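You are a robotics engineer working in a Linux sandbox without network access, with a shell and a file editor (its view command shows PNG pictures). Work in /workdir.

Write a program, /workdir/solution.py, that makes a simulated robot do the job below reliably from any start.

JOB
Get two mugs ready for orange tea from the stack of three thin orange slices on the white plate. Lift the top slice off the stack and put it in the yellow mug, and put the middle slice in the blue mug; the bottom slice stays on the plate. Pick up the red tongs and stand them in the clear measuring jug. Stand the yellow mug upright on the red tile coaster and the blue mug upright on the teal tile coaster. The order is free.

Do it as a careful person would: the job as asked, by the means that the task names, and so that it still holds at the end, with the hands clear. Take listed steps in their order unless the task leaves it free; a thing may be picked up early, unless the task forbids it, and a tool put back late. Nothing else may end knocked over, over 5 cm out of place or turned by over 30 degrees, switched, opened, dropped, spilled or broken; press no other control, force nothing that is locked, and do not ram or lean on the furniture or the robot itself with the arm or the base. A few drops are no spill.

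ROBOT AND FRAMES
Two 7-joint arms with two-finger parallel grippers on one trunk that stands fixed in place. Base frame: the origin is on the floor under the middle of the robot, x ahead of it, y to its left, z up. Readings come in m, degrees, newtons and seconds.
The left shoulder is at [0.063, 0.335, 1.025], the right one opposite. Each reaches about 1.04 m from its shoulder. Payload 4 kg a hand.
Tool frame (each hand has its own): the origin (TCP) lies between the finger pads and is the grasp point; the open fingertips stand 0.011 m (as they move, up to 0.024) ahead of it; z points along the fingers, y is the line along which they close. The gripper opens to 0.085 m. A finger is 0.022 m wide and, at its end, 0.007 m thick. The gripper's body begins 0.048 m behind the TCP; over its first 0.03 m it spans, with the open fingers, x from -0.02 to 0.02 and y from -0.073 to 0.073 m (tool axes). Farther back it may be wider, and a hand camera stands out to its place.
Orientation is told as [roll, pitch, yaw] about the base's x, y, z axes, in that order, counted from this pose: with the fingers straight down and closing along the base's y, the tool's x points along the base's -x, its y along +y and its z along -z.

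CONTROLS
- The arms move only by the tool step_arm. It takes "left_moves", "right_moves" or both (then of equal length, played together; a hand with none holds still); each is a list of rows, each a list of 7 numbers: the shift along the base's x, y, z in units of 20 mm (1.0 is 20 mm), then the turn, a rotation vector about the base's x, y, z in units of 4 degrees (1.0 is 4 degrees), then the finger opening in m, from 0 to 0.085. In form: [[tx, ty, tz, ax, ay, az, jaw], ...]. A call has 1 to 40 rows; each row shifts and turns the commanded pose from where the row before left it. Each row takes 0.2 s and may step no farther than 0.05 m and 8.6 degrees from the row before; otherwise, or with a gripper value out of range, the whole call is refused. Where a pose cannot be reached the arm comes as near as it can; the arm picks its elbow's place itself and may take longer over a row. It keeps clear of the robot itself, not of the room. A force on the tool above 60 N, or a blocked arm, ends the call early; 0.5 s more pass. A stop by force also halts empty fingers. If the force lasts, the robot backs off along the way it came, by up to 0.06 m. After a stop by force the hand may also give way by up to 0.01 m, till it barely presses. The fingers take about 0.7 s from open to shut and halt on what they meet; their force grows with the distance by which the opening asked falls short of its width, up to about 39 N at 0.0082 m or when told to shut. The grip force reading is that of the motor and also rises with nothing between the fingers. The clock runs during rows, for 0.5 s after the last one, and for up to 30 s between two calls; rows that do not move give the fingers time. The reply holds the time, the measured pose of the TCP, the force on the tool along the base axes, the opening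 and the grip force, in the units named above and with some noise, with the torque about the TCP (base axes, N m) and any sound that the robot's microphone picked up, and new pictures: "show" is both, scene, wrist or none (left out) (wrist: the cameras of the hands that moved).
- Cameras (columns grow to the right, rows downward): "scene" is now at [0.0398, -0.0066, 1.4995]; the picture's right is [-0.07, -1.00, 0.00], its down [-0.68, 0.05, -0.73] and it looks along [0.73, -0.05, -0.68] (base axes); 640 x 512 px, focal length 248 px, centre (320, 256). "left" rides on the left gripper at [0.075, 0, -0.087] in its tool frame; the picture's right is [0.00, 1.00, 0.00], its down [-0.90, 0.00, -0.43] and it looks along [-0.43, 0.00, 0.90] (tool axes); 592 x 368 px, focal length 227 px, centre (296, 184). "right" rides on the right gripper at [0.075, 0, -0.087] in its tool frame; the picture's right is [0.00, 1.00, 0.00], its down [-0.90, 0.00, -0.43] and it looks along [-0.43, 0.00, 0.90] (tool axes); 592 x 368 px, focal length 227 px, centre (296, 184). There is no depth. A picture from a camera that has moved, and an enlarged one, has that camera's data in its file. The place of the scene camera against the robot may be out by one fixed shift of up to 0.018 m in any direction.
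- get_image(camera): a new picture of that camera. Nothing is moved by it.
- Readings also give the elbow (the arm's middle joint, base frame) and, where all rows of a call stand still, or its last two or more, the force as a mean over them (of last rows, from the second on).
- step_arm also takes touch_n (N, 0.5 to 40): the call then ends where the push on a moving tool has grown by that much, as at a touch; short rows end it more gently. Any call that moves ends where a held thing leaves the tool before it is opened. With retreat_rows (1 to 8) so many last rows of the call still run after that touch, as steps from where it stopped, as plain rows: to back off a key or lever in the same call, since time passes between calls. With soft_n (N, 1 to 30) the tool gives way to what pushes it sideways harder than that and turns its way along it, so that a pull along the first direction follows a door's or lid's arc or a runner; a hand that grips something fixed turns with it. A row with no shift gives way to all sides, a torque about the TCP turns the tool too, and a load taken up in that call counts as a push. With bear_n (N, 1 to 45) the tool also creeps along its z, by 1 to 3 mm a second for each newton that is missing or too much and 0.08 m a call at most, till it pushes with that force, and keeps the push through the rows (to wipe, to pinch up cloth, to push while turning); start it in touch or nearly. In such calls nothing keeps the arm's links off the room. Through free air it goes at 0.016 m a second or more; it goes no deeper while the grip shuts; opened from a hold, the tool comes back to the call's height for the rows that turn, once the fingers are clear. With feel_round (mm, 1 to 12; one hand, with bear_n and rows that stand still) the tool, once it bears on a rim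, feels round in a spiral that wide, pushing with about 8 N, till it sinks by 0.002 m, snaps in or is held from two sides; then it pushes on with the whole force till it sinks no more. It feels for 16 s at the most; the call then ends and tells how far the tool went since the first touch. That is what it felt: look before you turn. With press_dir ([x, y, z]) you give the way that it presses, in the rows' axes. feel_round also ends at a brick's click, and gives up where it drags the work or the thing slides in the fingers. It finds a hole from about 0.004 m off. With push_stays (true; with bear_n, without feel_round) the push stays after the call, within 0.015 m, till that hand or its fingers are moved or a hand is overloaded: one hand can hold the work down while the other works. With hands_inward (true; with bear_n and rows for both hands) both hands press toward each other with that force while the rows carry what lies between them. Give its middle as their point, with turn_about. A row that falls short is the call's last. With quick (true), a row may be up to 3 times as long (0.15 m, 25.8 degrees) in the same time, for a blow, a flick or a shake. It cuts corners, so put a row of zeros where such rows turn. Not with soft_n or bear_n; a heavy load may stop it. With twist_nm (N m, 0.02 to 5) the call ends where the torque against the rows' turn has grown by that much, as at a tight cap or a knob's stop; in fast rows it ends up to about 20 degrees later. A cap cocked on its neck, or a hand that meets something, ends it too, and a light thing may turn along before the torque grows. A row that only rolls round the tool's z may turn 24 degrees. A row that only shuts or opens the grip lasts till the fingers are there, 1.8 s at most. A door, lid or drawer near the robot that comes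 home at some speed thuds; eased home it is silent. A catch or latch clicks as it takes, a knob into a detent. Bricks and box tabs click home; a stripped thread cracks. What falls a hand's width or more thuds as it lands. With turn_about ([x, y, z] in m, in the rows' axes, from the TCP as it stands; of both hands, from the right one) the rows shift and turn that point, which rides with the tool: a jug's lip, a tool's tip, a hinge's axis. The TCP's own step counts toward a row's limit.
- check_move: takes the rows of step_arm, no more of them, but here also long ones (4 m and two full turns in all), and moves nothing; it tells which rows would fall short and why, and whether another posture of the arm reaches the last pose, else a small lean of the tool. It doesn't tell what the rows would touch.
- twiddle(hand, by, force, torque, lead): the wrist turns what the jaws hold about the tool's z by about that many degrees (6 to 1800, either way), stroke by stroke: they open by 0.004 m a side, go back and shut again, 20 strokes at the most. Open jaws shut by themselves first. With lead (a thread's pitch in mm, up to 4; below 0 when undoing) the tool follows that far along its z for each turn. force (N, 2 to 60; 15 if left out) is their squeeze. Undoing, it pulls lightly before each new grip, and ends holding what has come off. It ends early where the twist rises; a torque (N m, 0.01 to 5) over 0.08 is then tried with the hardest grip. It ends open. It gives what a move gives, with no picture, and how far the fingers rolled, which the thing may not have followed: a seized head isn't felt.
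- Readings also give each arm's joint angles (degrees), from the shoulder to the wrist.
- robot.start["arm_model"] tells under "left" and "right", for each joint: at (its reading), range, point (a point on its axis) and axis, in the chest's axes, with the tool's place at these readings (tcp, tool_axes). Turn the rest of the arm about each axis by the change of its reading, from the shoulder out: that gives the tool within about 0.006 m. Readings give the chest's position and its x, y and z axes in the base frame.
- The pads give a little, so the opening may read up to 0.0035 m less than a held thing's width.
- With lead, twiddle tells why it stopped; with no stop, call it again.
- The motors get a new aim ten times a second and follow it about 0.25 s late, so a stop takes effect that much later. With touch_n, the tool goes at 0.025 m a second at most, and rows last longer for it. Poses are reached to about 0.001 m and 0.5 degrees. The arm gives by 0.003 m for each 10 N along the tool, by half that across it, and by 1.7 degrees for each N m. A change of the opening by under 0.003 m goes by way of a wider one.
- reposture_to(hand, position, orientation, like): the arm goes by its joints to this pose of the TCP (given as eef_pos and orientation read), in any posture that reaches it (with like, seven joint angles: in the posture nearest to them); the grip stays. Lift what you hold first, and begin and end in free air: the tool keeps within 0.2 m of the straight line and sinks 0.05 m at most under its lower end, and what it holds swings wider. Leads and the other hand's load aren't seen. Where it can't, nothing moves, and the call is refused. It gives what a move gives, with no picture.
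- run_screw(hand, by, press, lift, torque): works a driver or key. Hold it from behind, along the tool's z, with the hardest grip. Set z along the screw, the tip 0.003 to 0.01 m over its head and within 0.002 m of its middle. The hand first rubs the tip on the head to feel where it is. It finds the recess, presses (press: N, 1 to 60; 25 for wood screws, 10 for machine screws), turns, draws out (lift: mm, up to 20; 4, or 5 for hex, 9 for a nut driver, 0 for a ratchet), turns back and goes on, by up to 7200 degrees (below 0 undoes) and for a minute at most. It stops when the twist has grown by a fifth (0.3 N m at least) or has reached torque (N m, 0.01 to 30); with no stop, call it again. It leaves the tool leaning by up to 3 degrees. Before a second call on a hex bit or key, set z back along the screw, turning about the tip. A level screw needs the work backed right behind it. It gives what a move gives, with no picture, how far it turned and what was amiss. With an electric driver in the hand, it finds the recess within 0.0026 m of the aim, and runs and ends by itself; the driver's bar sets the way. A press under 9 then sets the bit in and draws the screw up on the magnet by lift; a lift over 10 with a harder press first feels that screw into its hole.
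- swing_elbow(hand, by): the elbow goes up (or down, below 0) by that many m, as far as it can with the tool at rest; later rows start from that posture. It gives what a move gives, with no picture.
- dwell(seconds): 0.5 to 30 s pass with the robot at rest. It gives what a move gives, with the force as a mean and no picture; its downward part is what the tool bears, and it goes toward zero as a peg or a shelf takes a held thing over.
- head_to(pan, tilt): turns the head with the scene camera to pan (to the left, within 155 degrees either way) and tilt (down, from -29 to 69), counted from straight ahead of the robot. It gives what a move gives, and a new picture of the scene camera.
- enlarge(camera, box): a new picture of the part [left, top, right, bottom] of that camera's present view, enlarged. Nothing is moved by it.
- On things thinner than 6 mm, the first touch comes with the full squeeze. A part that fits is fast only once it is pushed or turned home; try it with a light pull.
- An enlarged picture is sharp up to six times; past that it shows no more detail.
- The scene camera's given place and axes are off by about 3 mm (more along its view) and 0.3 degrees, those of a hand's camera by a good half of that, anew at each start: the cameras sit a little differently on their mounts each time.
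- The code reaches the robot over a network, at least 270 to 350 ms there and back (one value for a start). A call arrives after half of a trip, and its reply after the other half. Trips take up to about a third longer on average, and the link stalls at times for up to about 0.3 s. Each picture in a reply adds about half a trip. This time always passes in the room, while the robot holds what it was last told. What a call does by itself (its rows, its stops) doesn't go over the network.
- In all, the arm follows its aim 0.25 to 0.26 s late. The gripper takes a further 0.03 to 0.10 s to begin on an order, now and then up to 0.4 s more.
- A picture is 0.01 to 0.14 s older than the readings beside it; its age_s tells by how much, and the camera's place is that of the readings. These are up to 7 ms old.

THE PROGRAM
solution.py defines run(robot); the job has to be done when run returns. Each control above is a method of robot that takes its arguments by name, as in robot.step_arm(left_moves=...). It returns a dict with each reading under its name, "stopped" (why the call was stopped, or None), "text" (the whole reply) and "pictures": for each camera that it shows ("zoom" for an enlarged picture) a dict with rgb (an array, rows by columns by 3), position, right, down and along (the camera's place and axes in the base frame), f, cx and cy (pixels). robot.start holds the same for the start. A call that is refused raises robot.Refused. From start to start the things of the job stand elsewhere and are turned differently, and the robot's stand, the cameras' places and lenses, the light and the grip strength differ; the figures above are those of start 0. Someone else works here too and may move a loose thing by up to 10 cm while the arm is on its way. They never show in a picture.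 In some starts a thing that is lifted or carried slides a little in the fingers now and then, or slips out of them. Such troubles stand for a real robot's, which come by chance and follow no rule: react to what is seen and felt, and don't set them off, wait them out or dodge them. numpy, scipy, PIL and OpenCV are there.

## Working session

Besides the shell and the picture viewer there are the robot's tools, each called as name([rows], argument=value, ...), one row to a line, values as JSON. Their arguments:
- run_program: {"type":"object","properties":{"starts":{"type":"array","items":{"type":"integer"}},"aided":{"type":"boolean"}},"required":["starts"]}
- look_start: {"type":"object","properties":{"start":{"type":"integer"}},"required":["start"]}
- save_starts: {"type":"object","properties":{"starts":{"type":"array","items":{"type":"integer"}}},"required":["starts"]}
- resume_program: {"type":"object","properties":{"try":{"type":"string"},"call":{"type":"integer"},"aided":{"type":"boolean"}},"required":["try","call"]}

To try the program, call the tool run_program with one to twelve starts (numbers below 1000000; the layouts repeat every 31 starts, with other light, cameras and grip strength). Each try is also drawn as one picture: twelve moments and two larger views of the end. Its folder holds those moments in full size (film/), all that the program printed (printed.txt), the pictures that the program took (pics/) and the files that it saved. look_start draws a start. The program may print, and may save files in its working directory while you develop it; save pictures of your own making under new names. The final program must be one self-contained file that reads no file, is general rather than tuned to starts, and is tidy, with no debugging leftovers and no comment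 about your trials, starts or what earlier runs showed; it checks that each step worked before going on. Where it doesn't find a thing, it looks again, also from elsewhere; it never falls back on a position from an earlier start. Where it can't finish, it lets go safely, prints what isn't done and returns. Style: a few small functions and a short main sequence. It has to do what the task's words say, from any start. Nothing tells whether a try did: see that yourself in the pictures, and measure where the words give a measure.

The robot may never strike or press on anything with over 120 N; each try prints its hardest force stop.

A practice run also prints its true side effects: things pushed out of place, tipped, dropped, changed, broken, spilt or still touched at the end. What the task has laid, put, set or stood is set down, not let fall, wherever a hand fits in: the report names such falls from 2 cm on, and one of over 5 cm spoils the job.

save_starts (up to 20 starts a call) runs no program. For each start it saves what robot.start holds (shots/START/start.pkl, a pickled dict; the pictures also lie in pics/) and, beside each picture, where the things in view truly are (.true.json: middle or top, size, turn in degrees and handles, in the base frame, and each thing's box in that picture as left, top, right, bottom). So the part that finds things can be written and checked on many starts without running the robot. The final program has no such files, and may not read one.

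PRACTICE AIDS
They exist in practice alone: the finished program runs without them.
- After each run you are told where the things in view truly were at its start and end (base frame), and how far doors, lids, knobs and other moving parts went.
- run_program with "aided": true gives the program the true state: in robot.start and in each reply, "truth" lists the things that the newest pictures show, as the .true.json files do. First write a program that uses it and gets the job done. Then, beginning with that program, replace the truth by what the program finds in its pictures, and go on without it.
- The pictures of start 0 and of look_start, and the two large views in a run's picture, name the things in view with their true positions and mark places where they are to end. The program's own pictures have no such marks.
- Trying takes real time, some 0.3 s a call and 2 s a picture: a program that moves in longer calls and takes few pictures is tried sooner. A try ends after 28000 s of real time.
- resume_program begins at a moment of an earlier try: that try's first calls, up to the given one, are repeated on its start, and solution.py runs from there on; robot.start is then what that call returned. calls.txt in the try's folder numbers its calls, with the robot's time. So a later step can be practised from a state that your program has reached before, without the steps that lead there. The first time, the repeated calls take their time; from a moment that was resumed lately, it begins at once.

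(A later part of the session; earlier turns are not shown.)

```bash
cd /workdir && cat mk.sh && wc -l src/*.py && cat src/p0_head.py src/p3_job.py
```

```text
#!/bin/sh
cat src/p0_head.py src/p1_vision.py src/p2_arm.py src/p3_job.py > core.py
if [ "$1" = dev ]; then cat core.py src/dev.py > solution.py; elif [ "$1" = final ]; then cp core.py solution.py; fi
   92 src/dev.py
  218 src/p0_head.py
  377 src/p1_vision.py
  176 src/p2_arm.py
  626 src/p3_job.py
 1489 total
"""Orange tea: a slice into each mug, the mugs onto their coasters, the tongs into the jug.

The hand cameras survey the counter. Then one errand at a time is planned and carried out by sight and touch, and a
new survey tells what is left to do. The main sequence is `run`, at the end.
"""
from contextlib import suppress
from copy import copy
from dataclasses import dataclass, replace
from itertools import product

import cv2
import numpy as np
from scipy.ndimage import map_coordinates
from scipy.optimize import minimize
from scipy.spatial.transform import Rotation

# Sizes in m. Heights of things are counted from the counter top.
COUNTER = 0.875
WORK_MIDDLE, WORK_HALF = np.array([0.73, 0.0]), np.array([0.36, 0.72])
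MUG_RADIUS, MUG_HEIGHT = 0.039, 0.090
JUG_RADIUS, JUG_HEIGHT, JUG_FLOOR = 0.0585, 0.145, 0.007
SLICE_RADIUS, SLICE_THICK = 0.030, 0.008
PLATE_RADIUS, PLATE_HEIGHT, PLATE_FLOOR = 0.110, 0.017, 0.005
TILE_HALF, TILE_HEIGHT = 0.044, 0.008
TRAY_LENGTH, TRAY_WIDTH = 0.39, 0.21
TONGS_HINGE, TONGS_TIP, TONGS_AXIS = -0.147, 0.132, 0.012  # the ends, counted from the middle; the height when lying
BARE_FROM, BARE_TO = 0.034, 0.079  # the stretch of the tongs' arms that is not red
UPPER_ARM, FOREARM, HAND, OPEN = 0.4209, 0.3146, 0.3096, 0.085
CAMERA = np.array([0.075, 0.0, -0.087])  # the hand camera's place in the tool's axes
AHEAD, LEFT, UP = np.eye(3)
BARRED = 100.0  # the cost of a pose that touches something or is out of reach


class Trouble(Exception):
    """A step cannot go on as planned."""


@dataclass
class Thing:
    """Something found: its place, its turn in degrees, and how well it matched."""
    at: np.ndarray
    turn: float = 0.0
    match: float = 0.0


# ---------------------------------------------------------------- geometry; all of it takes arrays of cases

def heading(degrees):
    """Level unit vectors that point at these angles."""
    angle = np.radians(degrees)
    return np.stack([np.cos(angle), np.sin(angle), np.zeros_like(angle)], -1)


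def bearing(vector):
    return np.degrees(np.arctan2(vector[..., 1], vector[..., 0]))


def apart(a, b):
    """Distance seen from above."""
    return np.hypot(a[..., 0] - b[..., 0], a[..., 1] - b[..., 1])


def ramp(value, low, high):
    return np.clip((value - low) / (high - low), 0, 1)


def unit(vector):
    return vector / (np.linalg.norm(vector, axis=-1, keepdims=True) + 1e-12)


def cases(*options):
    """Every combination of the options, as one array for each."""
    return np.array(list(product(*options)), float).T


def turned(axis, degrees):
    vector = axis * np.asarray(degrees)[..., None]
    return Rotation.from_rotvec(vector.reshape(-1, 3), degrees=True).as_matrix().reshape(vector.shape + (3,))


def turn_between(start, goal):
    """The rotation vectors, in degrees, that lead from one pose to another."""
    change = goal[..., :3, :3] @ np.swapaxes(start[..., :3, :3], -1, -2)
    return Rotation.from_matrix(change.reshape(-1, 3, 3)).as_rotvec(degrees=True).reshape(change.shape[:-1])


def angle_between(start, goal):
    return np.linalg.norm(turn_between(start, goal), axis=-1)


def aimed(azimuth, tilt):
    """The hand tilted from straight down toward the azimuth, its camera on the upper side."""
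    return turned(UP, azimuth) @ turned(-LEFT, tilt) @ np.diag([1.0, -1.0, -1.0])


def pose(position, rotation):
    matrix = np.zeros(np.broadcast_shapes(np.shape(position)[:-1], rotation.shape[:-2]) + (4, 4))
    matrix[..., :3, :3], matrix[..., :3, 3], matrix[..., 3, 3] = rotation, position, 1
    return matrix


def spot(poses):
    return poses[..., :3, 3]


def shifted(poses, offset):
    return pose(spot(poses) + offset, poses[..., :3, :3])


def raised(poses, height):
    return shifted(poses, np.multiply.outer(height, UP))


def aloft(poses):
    """The poses raised till the hand is above all loose things."""
    return raised(poses, (COUNTER + JUG_HEIGHT + 0.04 - spot(poses)[..., 2]).clip(0))


def backed(poses, distance):
    return shifted(poses, -np.asarray(distance)[..., None] * poses[..., :3, 2])


def blend(start, goal, share):
    position = spot(start) + np.asarray(share)[..., None] * (spot(goal) - spot(start))
    return pose(position, turned(turn_between(start, goal), share) @ start[..., :3, :3])


def track(stops, step):
    """Poses from the first stop through the others, at most this far and 7 degrees apart, with a rest at the end."""
    parts = [stops[0][None]]
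    for start, goal in zip(stops, stops[1:]):
        length = max(np.linalg.norm(spot(goal) - spot(start)) / step, angle_between(start, goal) / 7)
        parts.append(blend(start, goal, np.linspace(0, 1, int(np.ceil(length - 0.01)) + 1)[1:]))
    return np.concatenate(parts + [stops[-1][None]])


def rows_through(poses, jaws):
    """The rows of step_arm that lead from the first pose through the others."""
    turns = turn_between(poses[:-1], poses[1:])
    return np.c_[np.diff(spot(poses), axis=0) / 0.02, turns / 4, np.broadcast_to(jaws, len(turns))]


def carried(poses, points):
    """Points that are given in the axes of these poses, in the axes that the poses are given in."""
    return points[..., :3] @ np.swapaxes(poses[..., :3, :3], -1, -2) + spot(poses)[..., None, :]


# ---------------------------------------------------------------- shapes

def ring(radius, height, ball):
    """A ring of balls (x, y, z, radius) that reaches out to this radius."""
    return np.c_[heading(np.arange(0, 360, 36)) * (radius - ball) + height * UP, np.full(10, ball)]


def tongs_half_gap(along):
    """Half the gap of the open tongs at this distance from their middle toward the tips."""
    return 0.0198 + 0.11 * along


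def finger_reach(jaw):
    """How far the fingertips stand ahead of the TCP at this opening."""
    return 0.011 + 0.05715 * (np.sqrt(1 - (jaw / 2 / 0.05715 - 0.0958) ** 2) - 0.7627)


def hand_body(jaw):
    """The hand with its cameras and wrist, as balls in the tool's axes."""
    tip, half = finger_reach(jaw), jaw / 2
    pairs = [(x, half + 0.0035, tip - 0.0035, 0.0035) for x in (-0.0075, 0.0075)]
    pairs += [(0, half + 0.002, tip - 0.018, 0.009), (0, half + 0.007, tip - 0.036, 0.012),
              (0, half + 0.014, tip - 0.062, 0.017), (0, 0.036 + 0.4 * half, -0.075, 0.02), (0, 0.016, -0.068, 0.02),
              (0.078, 0.012, -0.105, 0.026), (-0.044, 0.012, -0.095, 0.021), (0.055, 0.028, -0.165, 0.028)]
    wrist = [(0, 0, z, radius) for z, radius in ((-0.105, 0.042), (-0.15, 0.044), (-0.2, 0.048), (-0.255, 0.05))]
    return np.vstack([pairs, np.multiply(pairs, (1, -1, 1, 1)), wrist])


# Things as balls: the mug and the stack from the counter, the slice from its face, the tongs from their lower end.
MUG_WALL = np.vstack([ring(0.04, 0.084, 0.006), ring(0.04, 0.055, 0.01), ring(0.04, 0.028, 0.01), ring(0.03, 0.006, 0.006)])
MUG_BODY = np.vstack([MUG_WALL, [(0.066, 0, 0.07, 0.012), (0.066, 0, 0.045, 0.012)]])
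SLICE_BODY = ring(SLICE_RADIUS, -SLICE_THICK / 2, SLICE_THICK / 2)
STACK_BODY = np.vstack([ring(SLICE_RADIUS + 0.002, PLATE_FLOOR + count * SLICE_THICK, 0.002) for count in (0, 3)])
TONGS_BODY = np.array([(-x, 0, 0, 0.012) for x in np.linspace(0.012, TONGS_TIP - TONGS_HINGE - 0.012, 14)])

# Things in the way, as upright boxes with round corners, counted from the thing's place and along its turn:
# middle (x, y), half sides (x, y), rounding, bottom, top.
MUG_HANDLE = (0.058, 0, 0.013, 0, 0.007, 0.02, 0.084)
BOXES = {"mug": [(0, 0, 0, 0, 0.04, 0, MUG_HEIGHT), MUG_HANDLE], "handle": [MUG_HANDLE],
         "jug": [(0, 0, 0, 0, 0.06, 0, JUG_HEIGHT), (0.015, 0, 0.074, 0, 0.014, 0, JUG_HEIGHT)],
         "coaster": [(0, 0, TILE_HALF, TILE_HALF, 0, 0, TILE_HEIGHT)],
         "plate": [(0, 0, 0, 0, PLATE_RADIUS, 0, PLATE_HEIGHT)],
         "stack": [(0, 0, 0, 0, SLICE_RADIUS, -0.03, 0)], "slice": [(0, 0, 0, 0, SLICE_RADIUS, -0.03, 0)],
         "tongs": [(-0.075, 0, 0.06, 0, 0.018, 0, 0.024), (0.06, 0, 0.07, 0.03, 0.006, 0, 0.03)],
         "spine": [(0, 0, 0.135, 0, 0.003, 0, 0.026)],
         "stood": [(0, 0, 0, 0, 0.125, JUG_HEIGHT + 0.02, 0.28)],
         "tray": [(0, TRAY_WIDTH / 2, TRAY_LENGTH / 2, TRAY_WIDTH / 2, 0, 0, 0.07),
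                  (-0.08, TRAY_WIDTH / 2, 0.095, 0.08, 0, 0, 0.2), (0.1, TRAY_WIDTH / 2, 0, 0, 0.06, 0, 0.11)],
         "counter": [(0, 0, 0.4, 2, 0, -0.9, 0)]}


def boxes_of(things):
    """The things' boxes, as rows of x, y, cosine, sine, half x, half y, rounding, bottom, top."""
    rows = []
    for name, thing in things.items():
        ahead, left = heading(thing.turn), heading(thing.turn + 90)
        for x, y, *sides, bottom, top in BOXES[name.split()[-1]]:
            middle = thing.at + x * ahead + y * left
            rows.append((*middle[:2], *ahead[:2], *sides, middle[2] + bottom, middle[2] + top))
    return np.array(rows, np.float32).reshape(-1, 9)


def gaps(points, boxes):
    """The distance of each point from each box."""
    x, y, cosine, sine, half_x, half_y, rounding, bottom, top = boxes.T
    points = points.astype(np.float32)
    dx, dy, z = points[..., :1] - x, points[..., 1:2] - y, points[..., 2:]
    beside = np.hypot((abs(cosine * dx + sine * dy) - half_x).clip(0), (abs(cosine * dy - sine * dx) - half_y).clip(0))
    return np.hypot((beside - rounding).clip(0), np.maximum(z - top, bottom - z).clip(0))


# ---------------------------------------------------------------- what is known of the counter

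MUGS, COASTERS = ("yellow mug", "blue mug"), ("red coaster", "teal coaster")
NAMES = ("tray", *MUGS, *COASTERS, "stack", "stray slice", "plate", "jug", "tongs")
# The match that confirms a thing where it is expected, and the one that tells anew where it is.
ENOUGH = {"tray": (0.3, 0.4), "mug": (0.3, 0.45), "coaster": (0.01, 0.55), "stack": (0.3, 0.5), "slice": (0.25, 0.33),
          "plate": (0.25, 0.42), "jug": (0.18, 0.28), "tongs": (0.5, 0.72), "stood": (0.33, 0.33)}
ON_RIM = 0.4  # the match that tells a slice on a mug's rim from one inside it
# Where the left hand looks from (x, y, z, tilt), and the right one opposite; the second round is for doubtful cases.
ROUNDS = (((0.46, 0.34, 1.25, 8), (0.57, 0.19, 1.26, 19), (0.71, 0.26, 1.26, 38)),
          ((0.48, 0.15, 1.25, 10), (0.62, 0.46, 1.25, 27)))


class Cell:
    """The two arms, the things as they were last seen, and the mugs that have their slice."""

    def __init__(self, robot):
        self.robot, self.arms = robot, [Arm(robot, side) for side in ("left", "right")]
        self.things, self.filled = {}, set()

    def known(self, *names):
        return {name: self.things[name] for name in names if name in self.things}

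    def places(self, *names):
        return [thing.at for thing in self.known(*names).values()]

    def boxes(self, *without, **added):
        things = {**self.things, **added, "counter": Thing(np.append(WORK_MIDDLE, COUNTER))}
        return boxes_of({name: thing for name, thing in things.items() if name not in without})

    def stack_top(self):
        return PLATE_FLOOR + SLICE_THICK * (3 - len(self.filled))

    def find(self, name, views, near=None, within=0.14):
        """The best match for the thing of this name: near a place, or anywhere."""
        colour, _, kind = name.rpartition(" ")
        if kind == "mug":
            mug = find_mug(views, colour, near, within)
            on_tile = any(apart(mug.at, tile) < 0.05 for tile in self.places(*COASTERS))
            return find_mug(views, colour, mug.at, 0.025, TILE_HEIGHT) if on_tile else mug
        if kind == "slice":
            return self.find_stray(views, near, within)
        views = [view.beside_mugs(self.places(*MUGS)) for view in views]
        if kind == "coaster":
            return find_coaster(views, colour, near, within)
        if kind == "stack":
            return find_slices(views, "warm", PLATE_FLOOR, self.stack_top(), boxes_of(self.known("tray")), near, within)
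        if kind == "jug":
            return find_jug(views, boxes_of(self.known("tray", "plate", *MUGS, *COASTERS)), near, within)
        return find_tray(views) if kind == "tray" else {"plate": find_plate, "tongs": find_tongs}[kind](views, near, within)

    def find_on_rim(self, views, mug):
        """The best match for a slice that lies across the rim of the mug at this place."""
        rim = mug[2] - COUNTER + MUG_HEIGHT
        return find_slices(views, "orange", rim, rim + SLICE_THICK, boxes_of({}), mug, MUG_RADIUS + 0.005)

    def find_stray(self, views, near, within):
        """A single slice on a mug's rim, else the best match for one on the counter or the plate."""
        for mug in self.places(*MUGS):
            if (found := self.find_on_rim(views, mug)).match > ON_RIM:
                return found
        stack = [(pose(np.append(at[:2], COUNTER), np.eye(3)), STACK_BODY) for at in self.places("stack")]
        views = [view.beside_mugs(self.places(*MUGS)).without(*stack) for view in views]
        return find_slices(views, "warm", PLATE_FLOOR, 0.02, boxes_of(self.known("tray")), near, within)

    def follow(self, name, views):
        """The best match round a thing's last place. A good one right there wins; for a coaster, a glimpse does.
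        The stack keeps its place while that is filled, so that a stray slice beside it is not taken for it."""
        near, (confirming, telling) = self.things[name].at, ENOUGH[name.split()[-1]]
        if name == "stack" and warm_share(views, face := np.append(near[:2], COUNTER + self.stack_top())) > 0.75:
            return Thing(face, match=1.0)
        close = self.find(name, views, near, 0.012)
        stays = close.match > (confirming if name in COASTERS else telling) and apart(close.at, near) < 0.012
        return close if stays else self.find(name, views, near)

    def notice(self, name, found):
        """Takes in a sighting. Tells whether it shows the thing."""
        confirming, telling = ENOUGH[name.split()[-1]]
        if found.match > telling:
            self.things[name] = found
        return name in self.things and found.match > confirming and apart(found.at, self.things[name].at) < 0.02

    def tour(self, stations):
        """Takes the hands, as mirror images, to these stations and then to rest. Gives their views."""
        for arm in self.arms:
            arm.unwind(arm.front, FRONT_JOINTS)
        stops, views = [FRONT, *(pose(station[:3], aimed(0, station[3])) for station in stations), REST], []
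        for start, goal in zip(stops, stops[1:]):
            poses = np.concatenate([track([start, goal], 0.04), goal[None]])
            reading = self.robot.step_arm(left_moves=rows_through(poses, OPEN).tolist(),
                                          right_moves=rows_through(MIRROR @ poses @ MIRROR, OPEN).tolist(),
< truncated lines 320-568 >
...""A stray slice may lean on the stack or on the plate's rim: the fingers close across that slope."""
        azimuth, tilt = cases(range(-180, 180, 15), (0, 10, 20, 30))
        face, costs = self.cell.things[self.load].at, tilt / 40
        for support, reach, weight in (("stack", 0.075, 6), ("plate", PLATE_RADIUS + 0.04, 1.5)):
            for place in self.cell.places(support):
                if self.load != "stack" and apart(face, place) < reach:
                    costs = costs + weight * np.sin(np.radians(azimuth - bearing(face - place))) ** 2
        poses = self.pinch(face, aimed(azimuth, tilt))
        return Grasps(poses, pose(face, turned(UP, azimuth)), np.full(len(tilt), self.parting), costs)

    def boxes_at_load(self):
        return self.cell.boxes("stack", "stray slice", "plate", "counter")

    def boxes_at_goal(self):
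        return self.cell.boxes(self.load)

    def targets(self):
        azimuth, lean = cases(range(-180, 180, 15), (0, 8, 16, 24))
        height = MUG_HEIGHT + SLICE_THICK + 0.005 + SLICE_RADIUS * np.sin(np.radians(lean))
        return pose(self.cell.things[self.goal].at + height[:, None] * UP, turned(UP, azimuth) @ turned(-LEFT, lean)), lean / 60

    def feel_top(self, foot, rotation):
        """The height of the slice's face over its foot, felt with shut fingers."""
        arm, above = self.arm, self.pinch(foot, rotation, 0.0, -0.045)
        arm.jaw = 0.0
        arm.move(raised(above, 0.05), above)
        arm.feel(self.pinch(foot, rotation, 0.0, 0.002), 2.5, step=0.002)
        top = spot(arm.measured())[2] - fingertip_depth(rotation, 0.0) - foot[2] + 0.0005
        arm.move(raised(arm.aim, 0.008))
        return top

    def lower_fingers(self, face, rotation, depth):
        """Lets the open fingers down beside the slice. Where they touch down, they rise by what they gain in shutting."""
        arm, lowest = self.arm, self.pinch(face, rotation, depth=depth)
        arm.grip(self.parting)
        if arm.feel(raised(lowest, 0.003), 2.5, step=0.002) or arm.feel(lowest, 2.5, step=0.002):
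            if spot(arm.aim)[2] - fingertip_depth(rotation, self.parting) > face[2] - 0.003:
                raise Trouble("a finger came down on the slice")
            arm.move(raised(arm.aim, fingertip_depth(rotation, self.squeeze) - fingertip_depth(rotation, self.parting)))

    def foot(self):
        """The place under the slice's middle, on the counter or on a mug's rim."""
        face = self.cell.things[self.load].at
        if self.load == "stack":
            points = disc(face, 0.05)
            face = np.average(points, 0, self.view.sample(self.view.tint("warm"), points))
        return face - SLICE_THICK * UP if self.on_mug() else np.append(face[:2], COUNTER)

    def take(self):
        arm, rotation, foot = self.arm, self.grasp[:3, :3], self.foot()
        top = self.feel_top(foot, rotation)
        if top < SLICE_THICK / 2 or self.load == "stack" and abs(top - self.cell.stack_top()) > SLICE_THICK / 2:
            raise Trouble(f"the {self.load} is not as high as it should be")
        perched = self.on_mug() or any(apart(foot, stack) < 0.027 for stack in self.cell.places("stack"))
        self.lower_fingers(foot + top * UP, rotation, self.PINCH_DEPTH if perched else top + 0.01)
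        self.grasp, self.pinched = arm.aim, True
        for _ in range(2):
            arm.grip(self.squeeze + 0.01)
            arm.grip(self.squeeze)
            if 1.2 < arm.read("gripper_force") < 8:
                return
        self.squeeze -= 0.0003
        raise Trouble("the slice is not between the fingers")

    def put(self, place):
        arm = self.arm
        arm.move(place, step=0.008)
        if rim_match(arm.look(), self.cell.things[self.goal]) < 0.15:
            arm.move(raised(place, self.entry))
            raise Trouble(f"the {self.goal} is not under the slice")
        self.let_go()
        if not self.look_inside():
            raise Trouble(f"the slice is not in the {self.goal}")

    def look_inside(self):
        """Tells, from above the mug, whether the slice lies in it, and notes it if so."""
        view, mug = self.arm.look(), self.cell.things[self.goal]
        orange = ruddiness(view, mug) > (0.42 if self.goal == "yellow mug" else 0.25)
        if orange and self.cell.find_on_rim([view], mug.at).match < ON_RIM:
            self.cell.filled.add(self.goal)
            self.cell.things.pop("stray slice", None)
        return self.done()

    def give_up(self):
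        """A slice that was lost on the way may have fallen into its mug."""
        lost = self.pinched and not self.arm.holds()
        super().give_up()
        if lost:
            self.arm.travel(self.retreat(self.best_place()), self.cell.boxes())
            self.look_inside()


class MugErrand(Errand):
    """A mug, held by its wall, onto a coaster."""
    body, parting, sight, lift, entry = MUG_BODY, OPEN, 0.14, 0.04, 0.032

    def done(self):
        places = self.cell.places(self.load, self.goal)
        return len(places) == 2 and apart(*places) < 0.015

    def grasps(self):
        azimuth, tilt = cases(range(-180, 180, 12), (25, 35, 45, 54, 62, 70, 77))
        mug, lean = self.cell.things[self.load], np.radians(tilt)
        under_rim = ((0.039 - MUG_RADIUS * np.sin(lean)) / np.cos(lean)).clip(0.012)
        poses = pose(mug.at + (MUG_HEIGHT - under_rim)[:, None] * UP, aimed(azimuth, tilt))
        frames = np.broadcast_to(pose(mug.at, turned(UP, mug.turn)), poses.shape)
        return Grasps(poses, frames, np.full(len(tilt), OPEN), abs(tilt - 40) / 60)

    def boxes_at_load(self):
        return self.cell.boxes(self.load, handle=self.cell.things[self.load])

    def boxes_at_goal(self):
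        return self.cell.boxes(self.load, self.goal)

    def targets(self):
        """The coaster's middle, or a little short of it where the arm barely reaches."""
        short, turn = cases((0, 0.006), range(0, 360, 12))
        return pose(self.cell.things[self.goal].at + TILE_HEIGHT * UP - short[:, None] * AHEAD, turned(UP, turn)), 30 * short

    def take(self):
        arm = self.arm
        arm.move(self.standoff(self.grasp))
        touched = arm.feel(backed(self.grasp, 0.04), 4, 0.005) or arm.feel(self.grasp, 4, 0.005)
        if touched and np.linalg.norm(spot(arm.aim) - spot(self.grasp)) > 0.008:
            raise Trouble(f"a finger met the {self.load}")
        if abs(arm.grip(0.0) - 2 * MUG_RADIUS) > 0.005:
            raise Trouble(f"the {self.load} is not between the fingers")

    def check_hold(self):
        """A mug that has slid down in the fingers would knock against the coaster."""
        super().check_hold()
        if mug_sag(self.arm.look(), self.load.split()[0], spot(self.arm.measured() @ self.held)) > 0.014:
            raise Trouble(f"the {self.load} has slid down in the fingers")

    def deliver(self):
        """At full stretch the arm sinks under a mug. That will do if the mug is over its coaster by then."""
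        try:
            return super().deliver()
        except Trouble:
            foot = spot(self.arm.aim @ self.held)
            if not self.arm.holds() or apart(foot, self.cell.things[self.goal].at) > 0.013:
                raise
            return raised(self.arm.aim, COUNTER + TILE_HEIGHT - foot[2])

    def put(self, place):
        if not self.arm.feel(raised(place, -0.015), 4):
            raise Trouble(f"the {self.load} finds nothing to rest on")
        frame = self.arm.aim @ self.held
        self.cell.things[self.load] = Thing(spot(frame), bearing(frame[:3, 0]))
        self.let_go()


class RelayErrand(MugErrand):
    """A mug to a free place in the middle of the counter, where both arms reach it."""
    MIDDLE = np.array([0.62, 0.0, COUNTER])

    def done(self):
        return apart(self.cell.things[self.load].at, self.MIDDLE) < 0.2

    def targets(self):
        x, y, turn = cases(np.linspace(-0.1, 0.1, 5), np.linspace(-0.15, 0.15, 7), range(0, 360, 30))
        feet = self.MIDDLE + np.c_[x, y, 0 * x]
        crowding = cost_of((gaps(feet, self.cell.boxes(self.load, "counter")) - 0.085) / 0.06)
        return pose(feet, turned(UP, turn)), crowding + 3 * apart(feet, self.MIDDLE)

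    def deliver(self):
        place = self.best_place()
        self.arm.travel(raised(place, self.entry), self.cell.boxes(self.load))
        self.check_hold()
        return place


class TongsErrand(Errand):
    """The tongs, pinched shut near one end, on their other end into the jug."""
    body, parting, sight, lift, entry = TONGS_BODY, OPEN, 0.12, 0.04, 0.178

    def done(self):
        return "tongs stood" in self.cell.things

    def standoff(self, poses):
        return raised(backed(poses, 0.07), 0.02)

    def retreat(self, poses):
        return backed(poses, 0.13)

    def opened(self, poses, jaw):
        """Grasp poses raised by as much as the open fingers reach lower than the shut ones."""
        return raised(poses, (fingertip_depth(poses[..., :3, :3], jaw) - fingertip_depth(poses[..., :3, :3], 0.014)).clip(0))

    def grasps(self):
        """Tongs that lie far off are taken askew; the shutting fingers turn them into line."""
        tongs = self.cell.things[self.load]
        along, pitch, side, flip, skew = cases((-0.065, -0.04, 0.025, 0.055), range(-5, 56, 10), (-1, -0.5, 0, 0.5, 1),
                                               (0, 180), range(-40, 41, 20))
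        tips_down, gap = along < 0, 2 * tongs_half_gap(along)
        width = (gap + 0.04 * abs(np.sin(np.radians(skew)))) / np.cos(np.radians(skew))
        azimuth, roll = tongs.turn + skew + 180 * ~tips_down, side * np.degrees(np.arcsin(0.013 / (gap + 0.01)))
        rotation = turned(heading(azimuth), roll) @ aimed(azimuth, pitch) @ turned(UP, flip)
        height = fingertip_depth(rotation, 0.014) + 0.004
        pinched = tongs.at + TONGS_AXIS * UP + along[:, None] * heading(tongs.turn)
        lower_end = pinched + abs(np.where(tips_down, TONGS_TIP, TONGS_HINGE) - along)[:, None] * heading(azimuth)
        poses = pose(pinched + rotation[..., 2] * ((height - TONGS_AXIS) / rotation[..., 2, 2])[:, None], rotation)
        frames = pose(lower_end, turned(heading(azimuth), roll) @ turned(UP, azimuth))
        others = boxes_of(self.cell.known("tray", "plate", "jug", *MUGS, *COASTERS))
        swing = abs(skew) / 5 + cost_of(margins(carried(frames, self.body), self.body[:, 3], others)) + BARRED * (width > 0.072)
        costs = (roll / 12) ** 2 + (along / 0.07) ** 2 + abs(pitch - 25) / 60 + 1.0 * ~tips_down + swing * (skew != 0)
        return Grasps(poses, frames, (width + 0.033).clip(max=OPEN), costs)

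    def boxes_at_load(self):
        return self.cell.boxes(self.load, spine=self.cell.things[self.load])

    def boxes_at_goal(self):
        return self.cell.boxes(self.load)

    def targets(self):
        """Leaning back toward the hand, their foot beyond the jug's middle: so they go in even if they sag in the fingers."""
        azimuth, jug = np.arange(0, 360, 15.0), self.cell.things[self.goal]
        feet = jug.at + JUG_FLOOR * UP + 0.018 * heading(azimuth)
        toward_spout = ramp(heading(azimuth) @ heading(jug.turn), 0.6, 0.9)
        return pose(feet, turned(UP, azimuth) @ turned(LEFT, 73)), toward_spout

    def take(self):
        arm, tongs, start = self.arm, self.cell.things[self.load], self.opened(self.grasp, self.arm.jaw)
        arm.move(raised(start, 0.035))
        offset, match = fit_tongs(arm.look(), pose(tongs.at + TONGS_AXIS * UP, turned(UP, tongs.turn)), 1)
        if offset > 0.025 or match < 0.1:
            raise Trouble("the tongs are not under the fingers")
        if arm.feel(start, 4, 0.005) and spot(arm.aim)[2] > spot(start)[2] + 0.008:
            raise Trouble("a finger came down on the tongs")
        jaws = np.linspace(arm.jaw, 0.014, 6)[1:]
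        arm.send(shifted(self.opened(np.stack([self.grasp] * 5), jaws), spot(arm.aim) - spot(start)), jaws)
        if not 0.007 < arm.grip(0.0) < 0.022:
            raise Trouble("the tongs are not between the fingers")

    def check_hold(self):
        """Tongs that stand out farther than planned would knock against the jug."""
        super().check_hold()
        tips_down = (self.grasp @ self.held)[:3, 0] @ heading(self.cell.things[self.load].turn) > 0
        middle = pose(-TONGS_TIP * AHEAD, np.eye(3)) if tips_down else pose(TONGS_HINGE * AHEAD, turned(UP, 180))
        if fit_tongs(self.arm.look(), self.arm.measured() @ self.held @ middle, 0)[0] > 0.018:
            raise Trouble("the tongs do not sit in the hand as planned")

    def put(self, place):
        """The hand hides the jug from its own camera here, so the head has the last look at it."""
        arm, jug = self.arm, self.cell.things[self.goal]
        sighted = self.cell.find(self.goal, [self.cell.head_view(jug.at)], jug.at)
        if sighted.match > ENOUGH["jug"][0] and apart(sighted.at, jug.at) > 0.04:
            raise Trouble("the jug is not under the tongs")
        touched = arm.feel(raised(place, -0.027), 3, 0.005)
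        if not touched or spot(arm.aim)[2] > spot(place)[2] + 0.018:
            arm.move(raised(place, self.entry))
            raise Trouble("the tongs do not come down on the jug's floor")
        arm.send(np.stack([arm.aim] * 8), np.linspace(0.018, 0.06, 8))
        self.cell.things["tongs stood"] = jug
        del self.cell.things[self.load]
        self.let_go()


def next_errand(errands):
    """The first errand that can be done; one that keeps failing is put off, and in the end left."""
    left = [errand for errand in errands if not errand.done() and errand.ready() and errand.tries < 10]
    return min(left, key=lambda errand: errand.tries // 5, default=None)


def attend(cell, errand):
    """Tries the errand and surveys the outcome. Where no arm can do it, its mug is first brought nearer."""
    for mug in {errand.load, errand.goal} & set(MUGS):
        relay = RelayErrand(cell, mug, "counter's middle", f"the {mug} within reach")
        if not relay.done() and not errand.possible():
            cell.survey(thorough=not relay.carry_out())
    if errand.ready():
        cell.survey(thorough=not errand.carry_out())


def run(robot):
    cell = Cell(robot)
    slices = [SliceErrand(cell, "stack", mug, f"a slice in the {mug}") for mug in MUGS]
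    mugs = [MugErrand(cell, mug, coaster, f"the {mug} on the {coaster}") for mug, coaster in zip(MUGS, COASTERS)]
    tongs = TongsErrand(cell, "tongs", "jug", "the tongs in the jug")
    try:
        cell.survey()
        mugs.sort(key=lambda errand: -sum(place[0] for place in cell.places(errand.goal)))
        while errand := next_errand([*slices, *mugs, tongs]):
            attend(cell, errand)
    except (Trouble, robot.Refused) as trouble:
        print(f"Giving up: {trouble}.")
    print("Not done:", ", ".join(errand.words for errand in (*slices, *mugs, tongs) if not errand.done()) or "nothing")
```

```bash
cd /workdir && cat src/p2_arm.py src/dev.py
```

```text
# ---------------------------------------------------------------- the arms

# Two poses of the left hand with their joint angles: out of the way, and ahead of the shoulder.
REST, REST_JOINTS = pose((0.5, 0.85, 1.22), aimed(50, 55)), [-50, 15, 0, 81, 0, 29, 0]
FRONT, FRONT_JOINTS = pose((0.46, 0.34, 1.25), aimed(0, 8)), [0, 10, 0, 59, 0, 103, 0]
MIRROR = np.diag([1.0, -1.0, 1.0, 1.0])


def margins(centres, radii, boxes):
    """The room between some balls and each box: below 0 they touch, from 1 on there is plenty."""
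    return ((gaps(centres, boxes) - radii[..., None]).min(-2) - 0.001) / 0.03


def cost_of(margin):
    """Grows as margins get small, and passes BARRED where one of them is used up."""
    return ((1 - margin.clip(max=1)) ** 2).sum(-1) + BARRED * (margin < 0).any(-1)


def fall_risk(places, boxes):
    """How bad it would be to lose a load at these places: high up, near the counter's edge or over something tall."""
    under = places * (1, 1, 0) + (COUNTER + 0.05) * UP
    edge = (abs(places[..., 0] - WORK_MIDDLE[0]) - 0.23).clip(0)
    return 1.5 * (places[..., 2] - COUNTER) + 30 * edge + 2.5 * ramp(-gaps(under, boxes), -0.04, 0).sum(-1)


def plain_ways(start, goal):
    """Ways with two stops between start and goal: over things, and round them."""
    level, pull = cases(np.arange(0.95, 1.36, 0.05), (0.0, 0.06, 0.14))
    over = [raised(pulled, (level - spot(pulled)[:, 2]).clip(0))
            for pulled in (backed(end, pull * (spot(end)[2] < level)) for end in (start, goal))]
    share, *aside = cases((0.0, 0.3), *[(-0.18, -0.11, -0.05, 0, 0.05, 0.11, 0.18)] * 2)
    across = heading(bearing(spot(goal) - spot(start)) + 90)
    around = [shifted(blend(start, goal, s), a[:, None] * across) for s, a in zip((share, 1 - share), aside)]
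    return np.stack(np.broadcast_arrays(start, *map(np.concatenate, zip(over, around)), goal), 1)


def varied(way, chance, count=120):
    """This way, and others with its inner stops shifted and turned."""
    shift, turn = chance.normal(size=(2, count, 4, 3)) * np.outer(np.linspace(0, 1, count), (0, 1, 1, 0))[..., None]
    return pose(spot(way) + 0.09 * shift, turned(turn, 25) @ way[:, :3, :3])


class Arm:
    """One arm with its hand camera. `aim` is the commanded pose, `load` what the hand holds (balls, tool axes)."""
    DOWN = np.diag([-1.0, 1.0, -1.0])  # the tool's axes at which its orientation reads zero

    def __init__(self, robot, side):
        self.robot, self.side, self.reading = robot, side, robot.start
        self.shoulder = np.array([0.063, 0.335 if side == "left" else -0.335, 1.025])
        self.rest, self.front = (p if side == "left" else MIRROR @ p @ MIRROR for p in (REST, FRONT))
        self.aim, self.jaw, self.load = self.measured(), OPEN, np.zeros((0, 4))
        self.cast = self.camera = None

    def read(self, name):
        return self.reading[f"{self.side}_{name}"]

    def measured(self):
        turn = Rotation.from_euler("xyz", self.read("orientation"), degrees=True).as_matrix()
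        return pose(self.read("eef_pos"), turn @ self.DOWN)

    def limits(self, poses):
        """Margins to the limits of reach and wrist, and points along the arm with its elbow up. A plumb upper arm
        and a straight wrist count as limits, since the arm swings wildly there."""
        fingers = poses[..., :3, 2]
        wrist = spot(poses) - HAND * fingers
        reach = np.linalg.norm(wrist - self.shoulder, axis=-1, keepdims=True)
        outward = unit(wrist - self.shoulder)
        hinge = unit(np.cross(UP, outward))
        along = ((UPPER_ARM ** 2 - FOREARM ** 2 + reach ** 2) / (2 * reach)).clip(max=UPPER_ARM)
        elbow = self.shoulder + along * outward + np.sqrt(UPPER_ARM ** 2 - along ** 2) * np.cross(outward, hinge)
        forearm = unit(wrist - elbow)
        bend_axis = unit(np.cross(forearm, fingers))

        def angle(start, end, axis):
            return np.degrees(np.arctan2((np.cross(start, end) * axis).sum(-1), (start * end).sum(-1)))
        bend, roll = angle(forearm, fingers, bend_axis), angle(bend_axis, -poses[..., :3, 1], fingers)
        twist = (angle(hinge, bend_axis, forearm) + roll + 180) % 360 - 180
        twist = np.maximum(abs(twist), abs(roll) * (bend > 35))
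        lean = ((elbow - self.shoulder) * np.cross(hinge, UP)).sum(-1)
        room = [(0.718 - reach[..., 0]) / 0.04, (apart(wrist, self.shoulder) - 0.1) / 0.08, lean.clip(0) / 0.08,
                (reach[..., 0] - 0.3) / 0.05, (113 - bend) / 15, *[bend / 40] * 4, (160 - twist) / 80]
        links = [wrist, (2 * wrist + elbow) / 3, (wrist + 2 * elbow) / 3, elbow, (2 * elbow + self.shoulder) / 3]
        return np.stack(room, -1), np.stack(links, -2)

    def leeway(self, poses, balls, boxes):
        """Margins to the arm's limits, and from the boxes to the arm and to these balls, which ride with the tool."""
        room, links = self.limits(poses)
        return room, np.minimum(margins(carried(poses, balls), balls[..., 3], boxes), margins(links, np.full(5, 0.06), boxes))

    def cost(self, poses, balls, boxes):
        return cost_of(np.concatenate(self.leeway(poses, balls, boxes), -1))

    def send(self, poses, jaws=None, **options):
        """Steps through the poses, one a row. Tells whether the arm was stopped or fell short."""
        rows = rows_through(np.concatenate([self.aim[None], poses]), self.jaw if jaws is None else jaws)
        self.aim, self.jaw = poses[-1], rows[-1, -1]
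        for first in range(0, len(rows), 40):
            self.reading = self.robot.step_arm(**{f"{self.side}_moves": rows[first:first + 40].tolist()}, **options)
            if self.reading["stopped"] or "out of reach" in self.reading["text"]:
                self.aim = self.measured()
                return True
        return False

    def move(self, *goals, step=0.015):
        if self.send(track([self.aim, *goals], step)[1:]):
            raise Trouble(f"the {self.side} arm fell short or was stopped: {self.reading['stopped']}")

    def feel(self, goal, force, step=0.003):
        """Goes slowly toward the goal, allowing for how far the arm stands off its aim. Tells whether it touched."""
        goal = shifted(goal, (spot(self.aim) - spot(self.measured())).clip(-0.005, 0.005))
        return self.send(track([self.aim, goal], step)[1:], touch_n=force)

    def grip(self, jaw):
        """Sets the opening and tells the width reached."""
        self.send(np.stack([self.aim] * 2), jaw)
        return self.read("width")

    def holds(self):
        return self.read("width") > 0.004 and self.read("gripper_force") > 0.45

    def way_costs(self, ways, boxes):
        """The cost of each way, and whether it is free: well clear of all things, or as clear as one of its ends."""
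        poses = blend(ways[:, :-1, None], ways[:, 1:, None], np.linspace(0, 1, 18)).reshape(len(ways), -1, 4, 4)
        lengths = np.linalg.norm(np.diff(spot(ways), axis=1), axis=-1)
        room, clear = self.leeway(poses, np.vstack([hand_body(self.jaw), self.load]), boxes)
        spare = np.concatenate([room, clear - 0.9], -1)
        lack = (spare[:, [0, -1]].min(1, keepdims=True).clip(max=0) - 0.1 - spare).clip(0).sum(-1)
        strain = cost_of(np.concatenate([room, clear], -1).clip(0)) + BARRED * (lack + (lack > 0))
        risk = fall_risk(spot(poses), boxes) if len(self.load) else 0
        return ((strain + risk + 0.1) * np.repeat(lengths + 0.1, 18, 1)).sum(1), ~lack.any(1)

    def route(self, goal, boxes):
        """The stops of the cheapest way to the goal. The way to rest is taken even if it is tight."""
        ways, chance = plain_ways(self.aim, goal), np.random.default_rng(0)
        for _ in range(8):
            costs, free = self.way_costs(ways, boxes)
            best = np.argmin(costs)
            if free[best]:
                return ways[best, 1:]
            ways = varied(ways[best], chance)
        if goal is not self.rest:
            raise Trouble(f"the {self.side} arm finds no free way")
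        return ways[0, 1:]

    def travel(self, goal, boxes):
        self.move(*self.route(goal, boxes), step=0.022 if len(self.load) else 0.04)

    def raise_elbow(self):
        with suppress(self.robot.Refused):
            self.reading = self.robot.swing_elbow(hand=self.side, by=0.2)

    def unwind(self, goal, joints):
        """Goes by the joints to this pose and posture, or else straight to the pose."""
        orientation = Rotation.from_matrix(goal[:3, :3] @ self.DOWN).as_euler("xyz", degrees=True)
        try:
            self.reading = self.robot.reposture_to(hand=self.side, position=spot(goal).tolist(),
                                                   orientation=orientation.tolist(), like=joints)
            self.aim = goal
        except self.robot.Refused:
            self.move(goal, step=0.04)

    def view(self, reading):
        """The hand camera's view in this reading. The first one also measures the camera's place and colour cast."""
        self.reading = reading
        picture, tool = reading["pictures"][self.side], self.measured()
        if self.camera is None:
            first = View(picture)
            self.cast, self.camera = first.cast, camera_shift([first], [tool])
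        return View(picture, tool[:3, :3] @ self.camera, self.cast).past_fingers(self.jaw)

    def look(self):
        if self.send(self.aim[None], show="wrist"):
            raise Trouble(f"the {self.side} arm was stopped: {self.reading['stopped']}")
        return self.view(self.reading).without((self.measured(), self.load))




# ================================================================ development wrapper (not part of the final program)
import time as _time, traceback as _tb, json as _json
CLOCK_CAP = 1000
def _log(*a):
    open("log.txt", "a").write(" ".join(str(x) for x in a) + "\n")
def _r(v, k=1000): return "[" + " ".join("%.0f" % (k * x) if k == 1 else "%.1f" % (k * x) for x in np.ravel(v)) + "]"
class _Cap(Exception): pass
class _Proxy:
    def __init__(s, robot):
        s.r = robot; s.start = robot.start; s.Refused = robot.Refused; s.aided = "truth" in robot.start; s.known = []; s.n = 0; s.clock = 0; s.truth(robot.start)
    def truth(s, o, side=None):
        for t in o.get("truth", []):
            if not any(n in t["name"] for n in ("mug", "slice", "coaster", "jug", "tongs", "plate")) or "rattan" in t["name"] or "drawer" in t["name"]: continue
            same = [k for k in s.known if k["name"] == t["name"]]
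            d = [np.linalg.norm(np.subtract(k["centre"], t["centre"])) + abs(k.get("tilt", 0) - t.get("tilt", 0)) / 1000 for k in same]
            if not d or min(d) > 0.0019:
                extra = ""
                if side:
                    M = pose(o[side + "_eef_pos"], Rotation.from_euler("xyz", o[side + "_orientation"], degrees=True).as_matrix() @ np.diag([-1., 1, -1]))
                    c = (np.linalg.inv(M) @ np.append(t["centre"], 1))[:3]
                    extra = "tool " + _r(c) if np.linalg.norm(c) < .2 else "dist %.2f" % np.linalg.norm(c)
                _log("      T", t["name"], t["centre"], "yaw", t.get("yaw"), "tilt", t.get("tilt"), t.get("foot_top_z"), extra)
                cap = {"orange slice": 3, "mug": 2, "tile coaster": 2}.get(t["name"], 1)
                now = [u["centre"] for u in o["truth"] if u["name"] == t["name"]]
                if len(same) >= cap:
                    gone = [k for k in same if not any(np.linalg.norm(np.subtract(k["centre"], c)) < .0019 for c in now)] or same
                    s.known.remove(min(gone, key=lambda k: np.linalg.norm(np.subtract(k["centre"], t["centre"]))))
                s.known.append(t)
    def step_arm(s, **kw):
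        if s.clock > CLOCK_CAP: raise _Cap()
        side = "left" if "left_moves" in kw else "right"; rows = np.array(kw[side + "_moves"]); s.n += 1
        arm = [a for a in _ARMS if a.side == side][0]
        o = s.r.step_arm(**kw); s.clock = o["clock"]
        notes = [l for l in o["text"].split("\n") if "out of reach" in l or "sound" in l or "heard" in l]
        if "left_moves" in kw and "right_moves" in kw:
            _log(s.n, "t%.0f" % o["clock"], "both", len(rows), o["left_eef_pos"], o["right_eef_pos"], "J", _r(o["left_joint angles"], 1), _r(o["right_joint angles"], 1), (o["stopped"] or "")[:110], *notes)
        else:
            _log(s.n, "t%.0f" % o["clock"], side[0], len(rows), "touch" if "touch_n" in kw else "look" if "show" in kw else "", np.round(o[side + "_eef_pos"], 3), "err", _r(o[side + "_eef_pos"] - spot(arm.aim)), "jaw %.3f w %.4f g %.1f" % (rows[-1, -1], o[side + "_width"], o[side + "_gripper_force"]), "F", _r(o[side + "_force"], 1), "J", _r(o[side + "_joint angles"], 1), (o["stopped"] or "")[:110], *notes)
        s.truth(o, side); return o
    def __getattr__(s, name):
        def call(**kw):
            s.n += 1
            try: o = getattr(s.r, name)(**kw)
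            except s.Refused as e:
                _log(s.n, name, kw.get("hand"), "REFUSED stopped", str(e)[:160]); raise
            h = kw.get("hand")
            _log(s.n, "t%.0f" % o.get("clock", 0), name, h, *(("J", _r(o[h + "_joint angles"], 1), o[h + "_eef_pos"]) if h else ()), o.get("stopped") or ""); s.truth(o); return o
        return call
_ARMS = []
def _wrap(cls, name, after=None, before=None):
    f = getattr(cls, name)
    def g(self, *a, **k):
        if before: before(self, *a, **k)
        t = _time.process_time(); o = f(self, *a, **k)
        if after: after(self, o, _time.process_time() - t, *a, **k)
        return o
    setattr(cls, name, g)
def _desc(p):
    z = p[:3, 2]; return "%s az%.0f t%.0f xaz%.0f" % (np.round(spot(p), 3), bearing(z), np.degrees(np.arccos(np.clip(-z[2], -1, 1))), bearing(p[:3, 0]))
_wrap(Arm, "__init__", lambda s, o, t, *a: _ARMS.append(s))
_wrap(Cell, "find", lambda s, o, t, name, views, near=None, within=0: _log("    F", name, np.round(o.at, 4), "%.0f m%.2f" % (o.turn, o.match), "" if near is None else "d" + _r(o.at - near), "%.1fs" % t) if o.match > .1 or len(views) > 2 else None)
_wrap(Errand, "plan", lambda s, o, t, arm, keep=None: _log("  PLAN", arm.side, "%.2f" % o[0], _desc(o[1]), "%.1fs" % t))
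_wrap(Errand, "best_place", lambda s, o, t: _log("  PLACE", _desc(o), "%.1fs" % t))
_wrap(Errand, "carry_out", lambda s, o, t: _log("END", o), lambda s: _log("ERRAND", s.words))
_wrap(Cell, "survey", None, lambda s, *a, **k: _log("SURVEY", k))
_wrap(Trouble, "__init__", None, lambda s, *a: _log("TROUBLE", *a))
_wrap(SliceErrand, "feel_top", lambda s, o, t, *a: _log("  TOP %.4f" % o, np.round(a[0][:2], 4)))
def _logged(name, text):
    f = globals()[name]
    def g(*a, **k):
        o = f(*a, **k); _log("  V", name, text(o)); return o
    globals()[name] = g
_logged("find_stood_tongs", lambda o: "%.2f" % o.match)
_logged("rim_match", lambda o: "%.2f" % o)
_logged("mug_sag", lambda o: "%.3f" % o)
_logged("ruddiness", lambda o: "%.2f" % o)
_run = run
def run(robot):
    open("log.txt", "w")
    try: _run(_Proxy(robot))
    except BaseException as e:
        if not isinstance(e, Exception): raise
        _log(_tb.format_exc()); print(_tb.format_exc()[-600:] if not isinstance(e, _Cap) else "cap")
_TO = []
def fit_tongs(view, frame, spread, _f=fit_tongs):
    import pickle
    t = _time.process_time(); o = _f(view, frame, spread); _log("  V fit_tongs", spread, "%.3f m%.2f" % o, "%.2fs" % (_time.process_time() - t))
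    _TO.append(dict(red=view.colour["red"].astype(np.float16), free=view.free.astype(np.float16), eye=view.eye, matrix=view.matrix, centre=view.centre, focal=view.focal, frame=frame, spread=spread, o=o,
                    truth=[x for a in _ARMS if spread == spread for x in a.reading.get("truth", []) if "tongs" in x["name"] and a.reading["clock"] == max(b.reading["clock"] for b in _ARMS)]))
    pickle.dump(_TO, open("to.pkl", "wb")); return o
```

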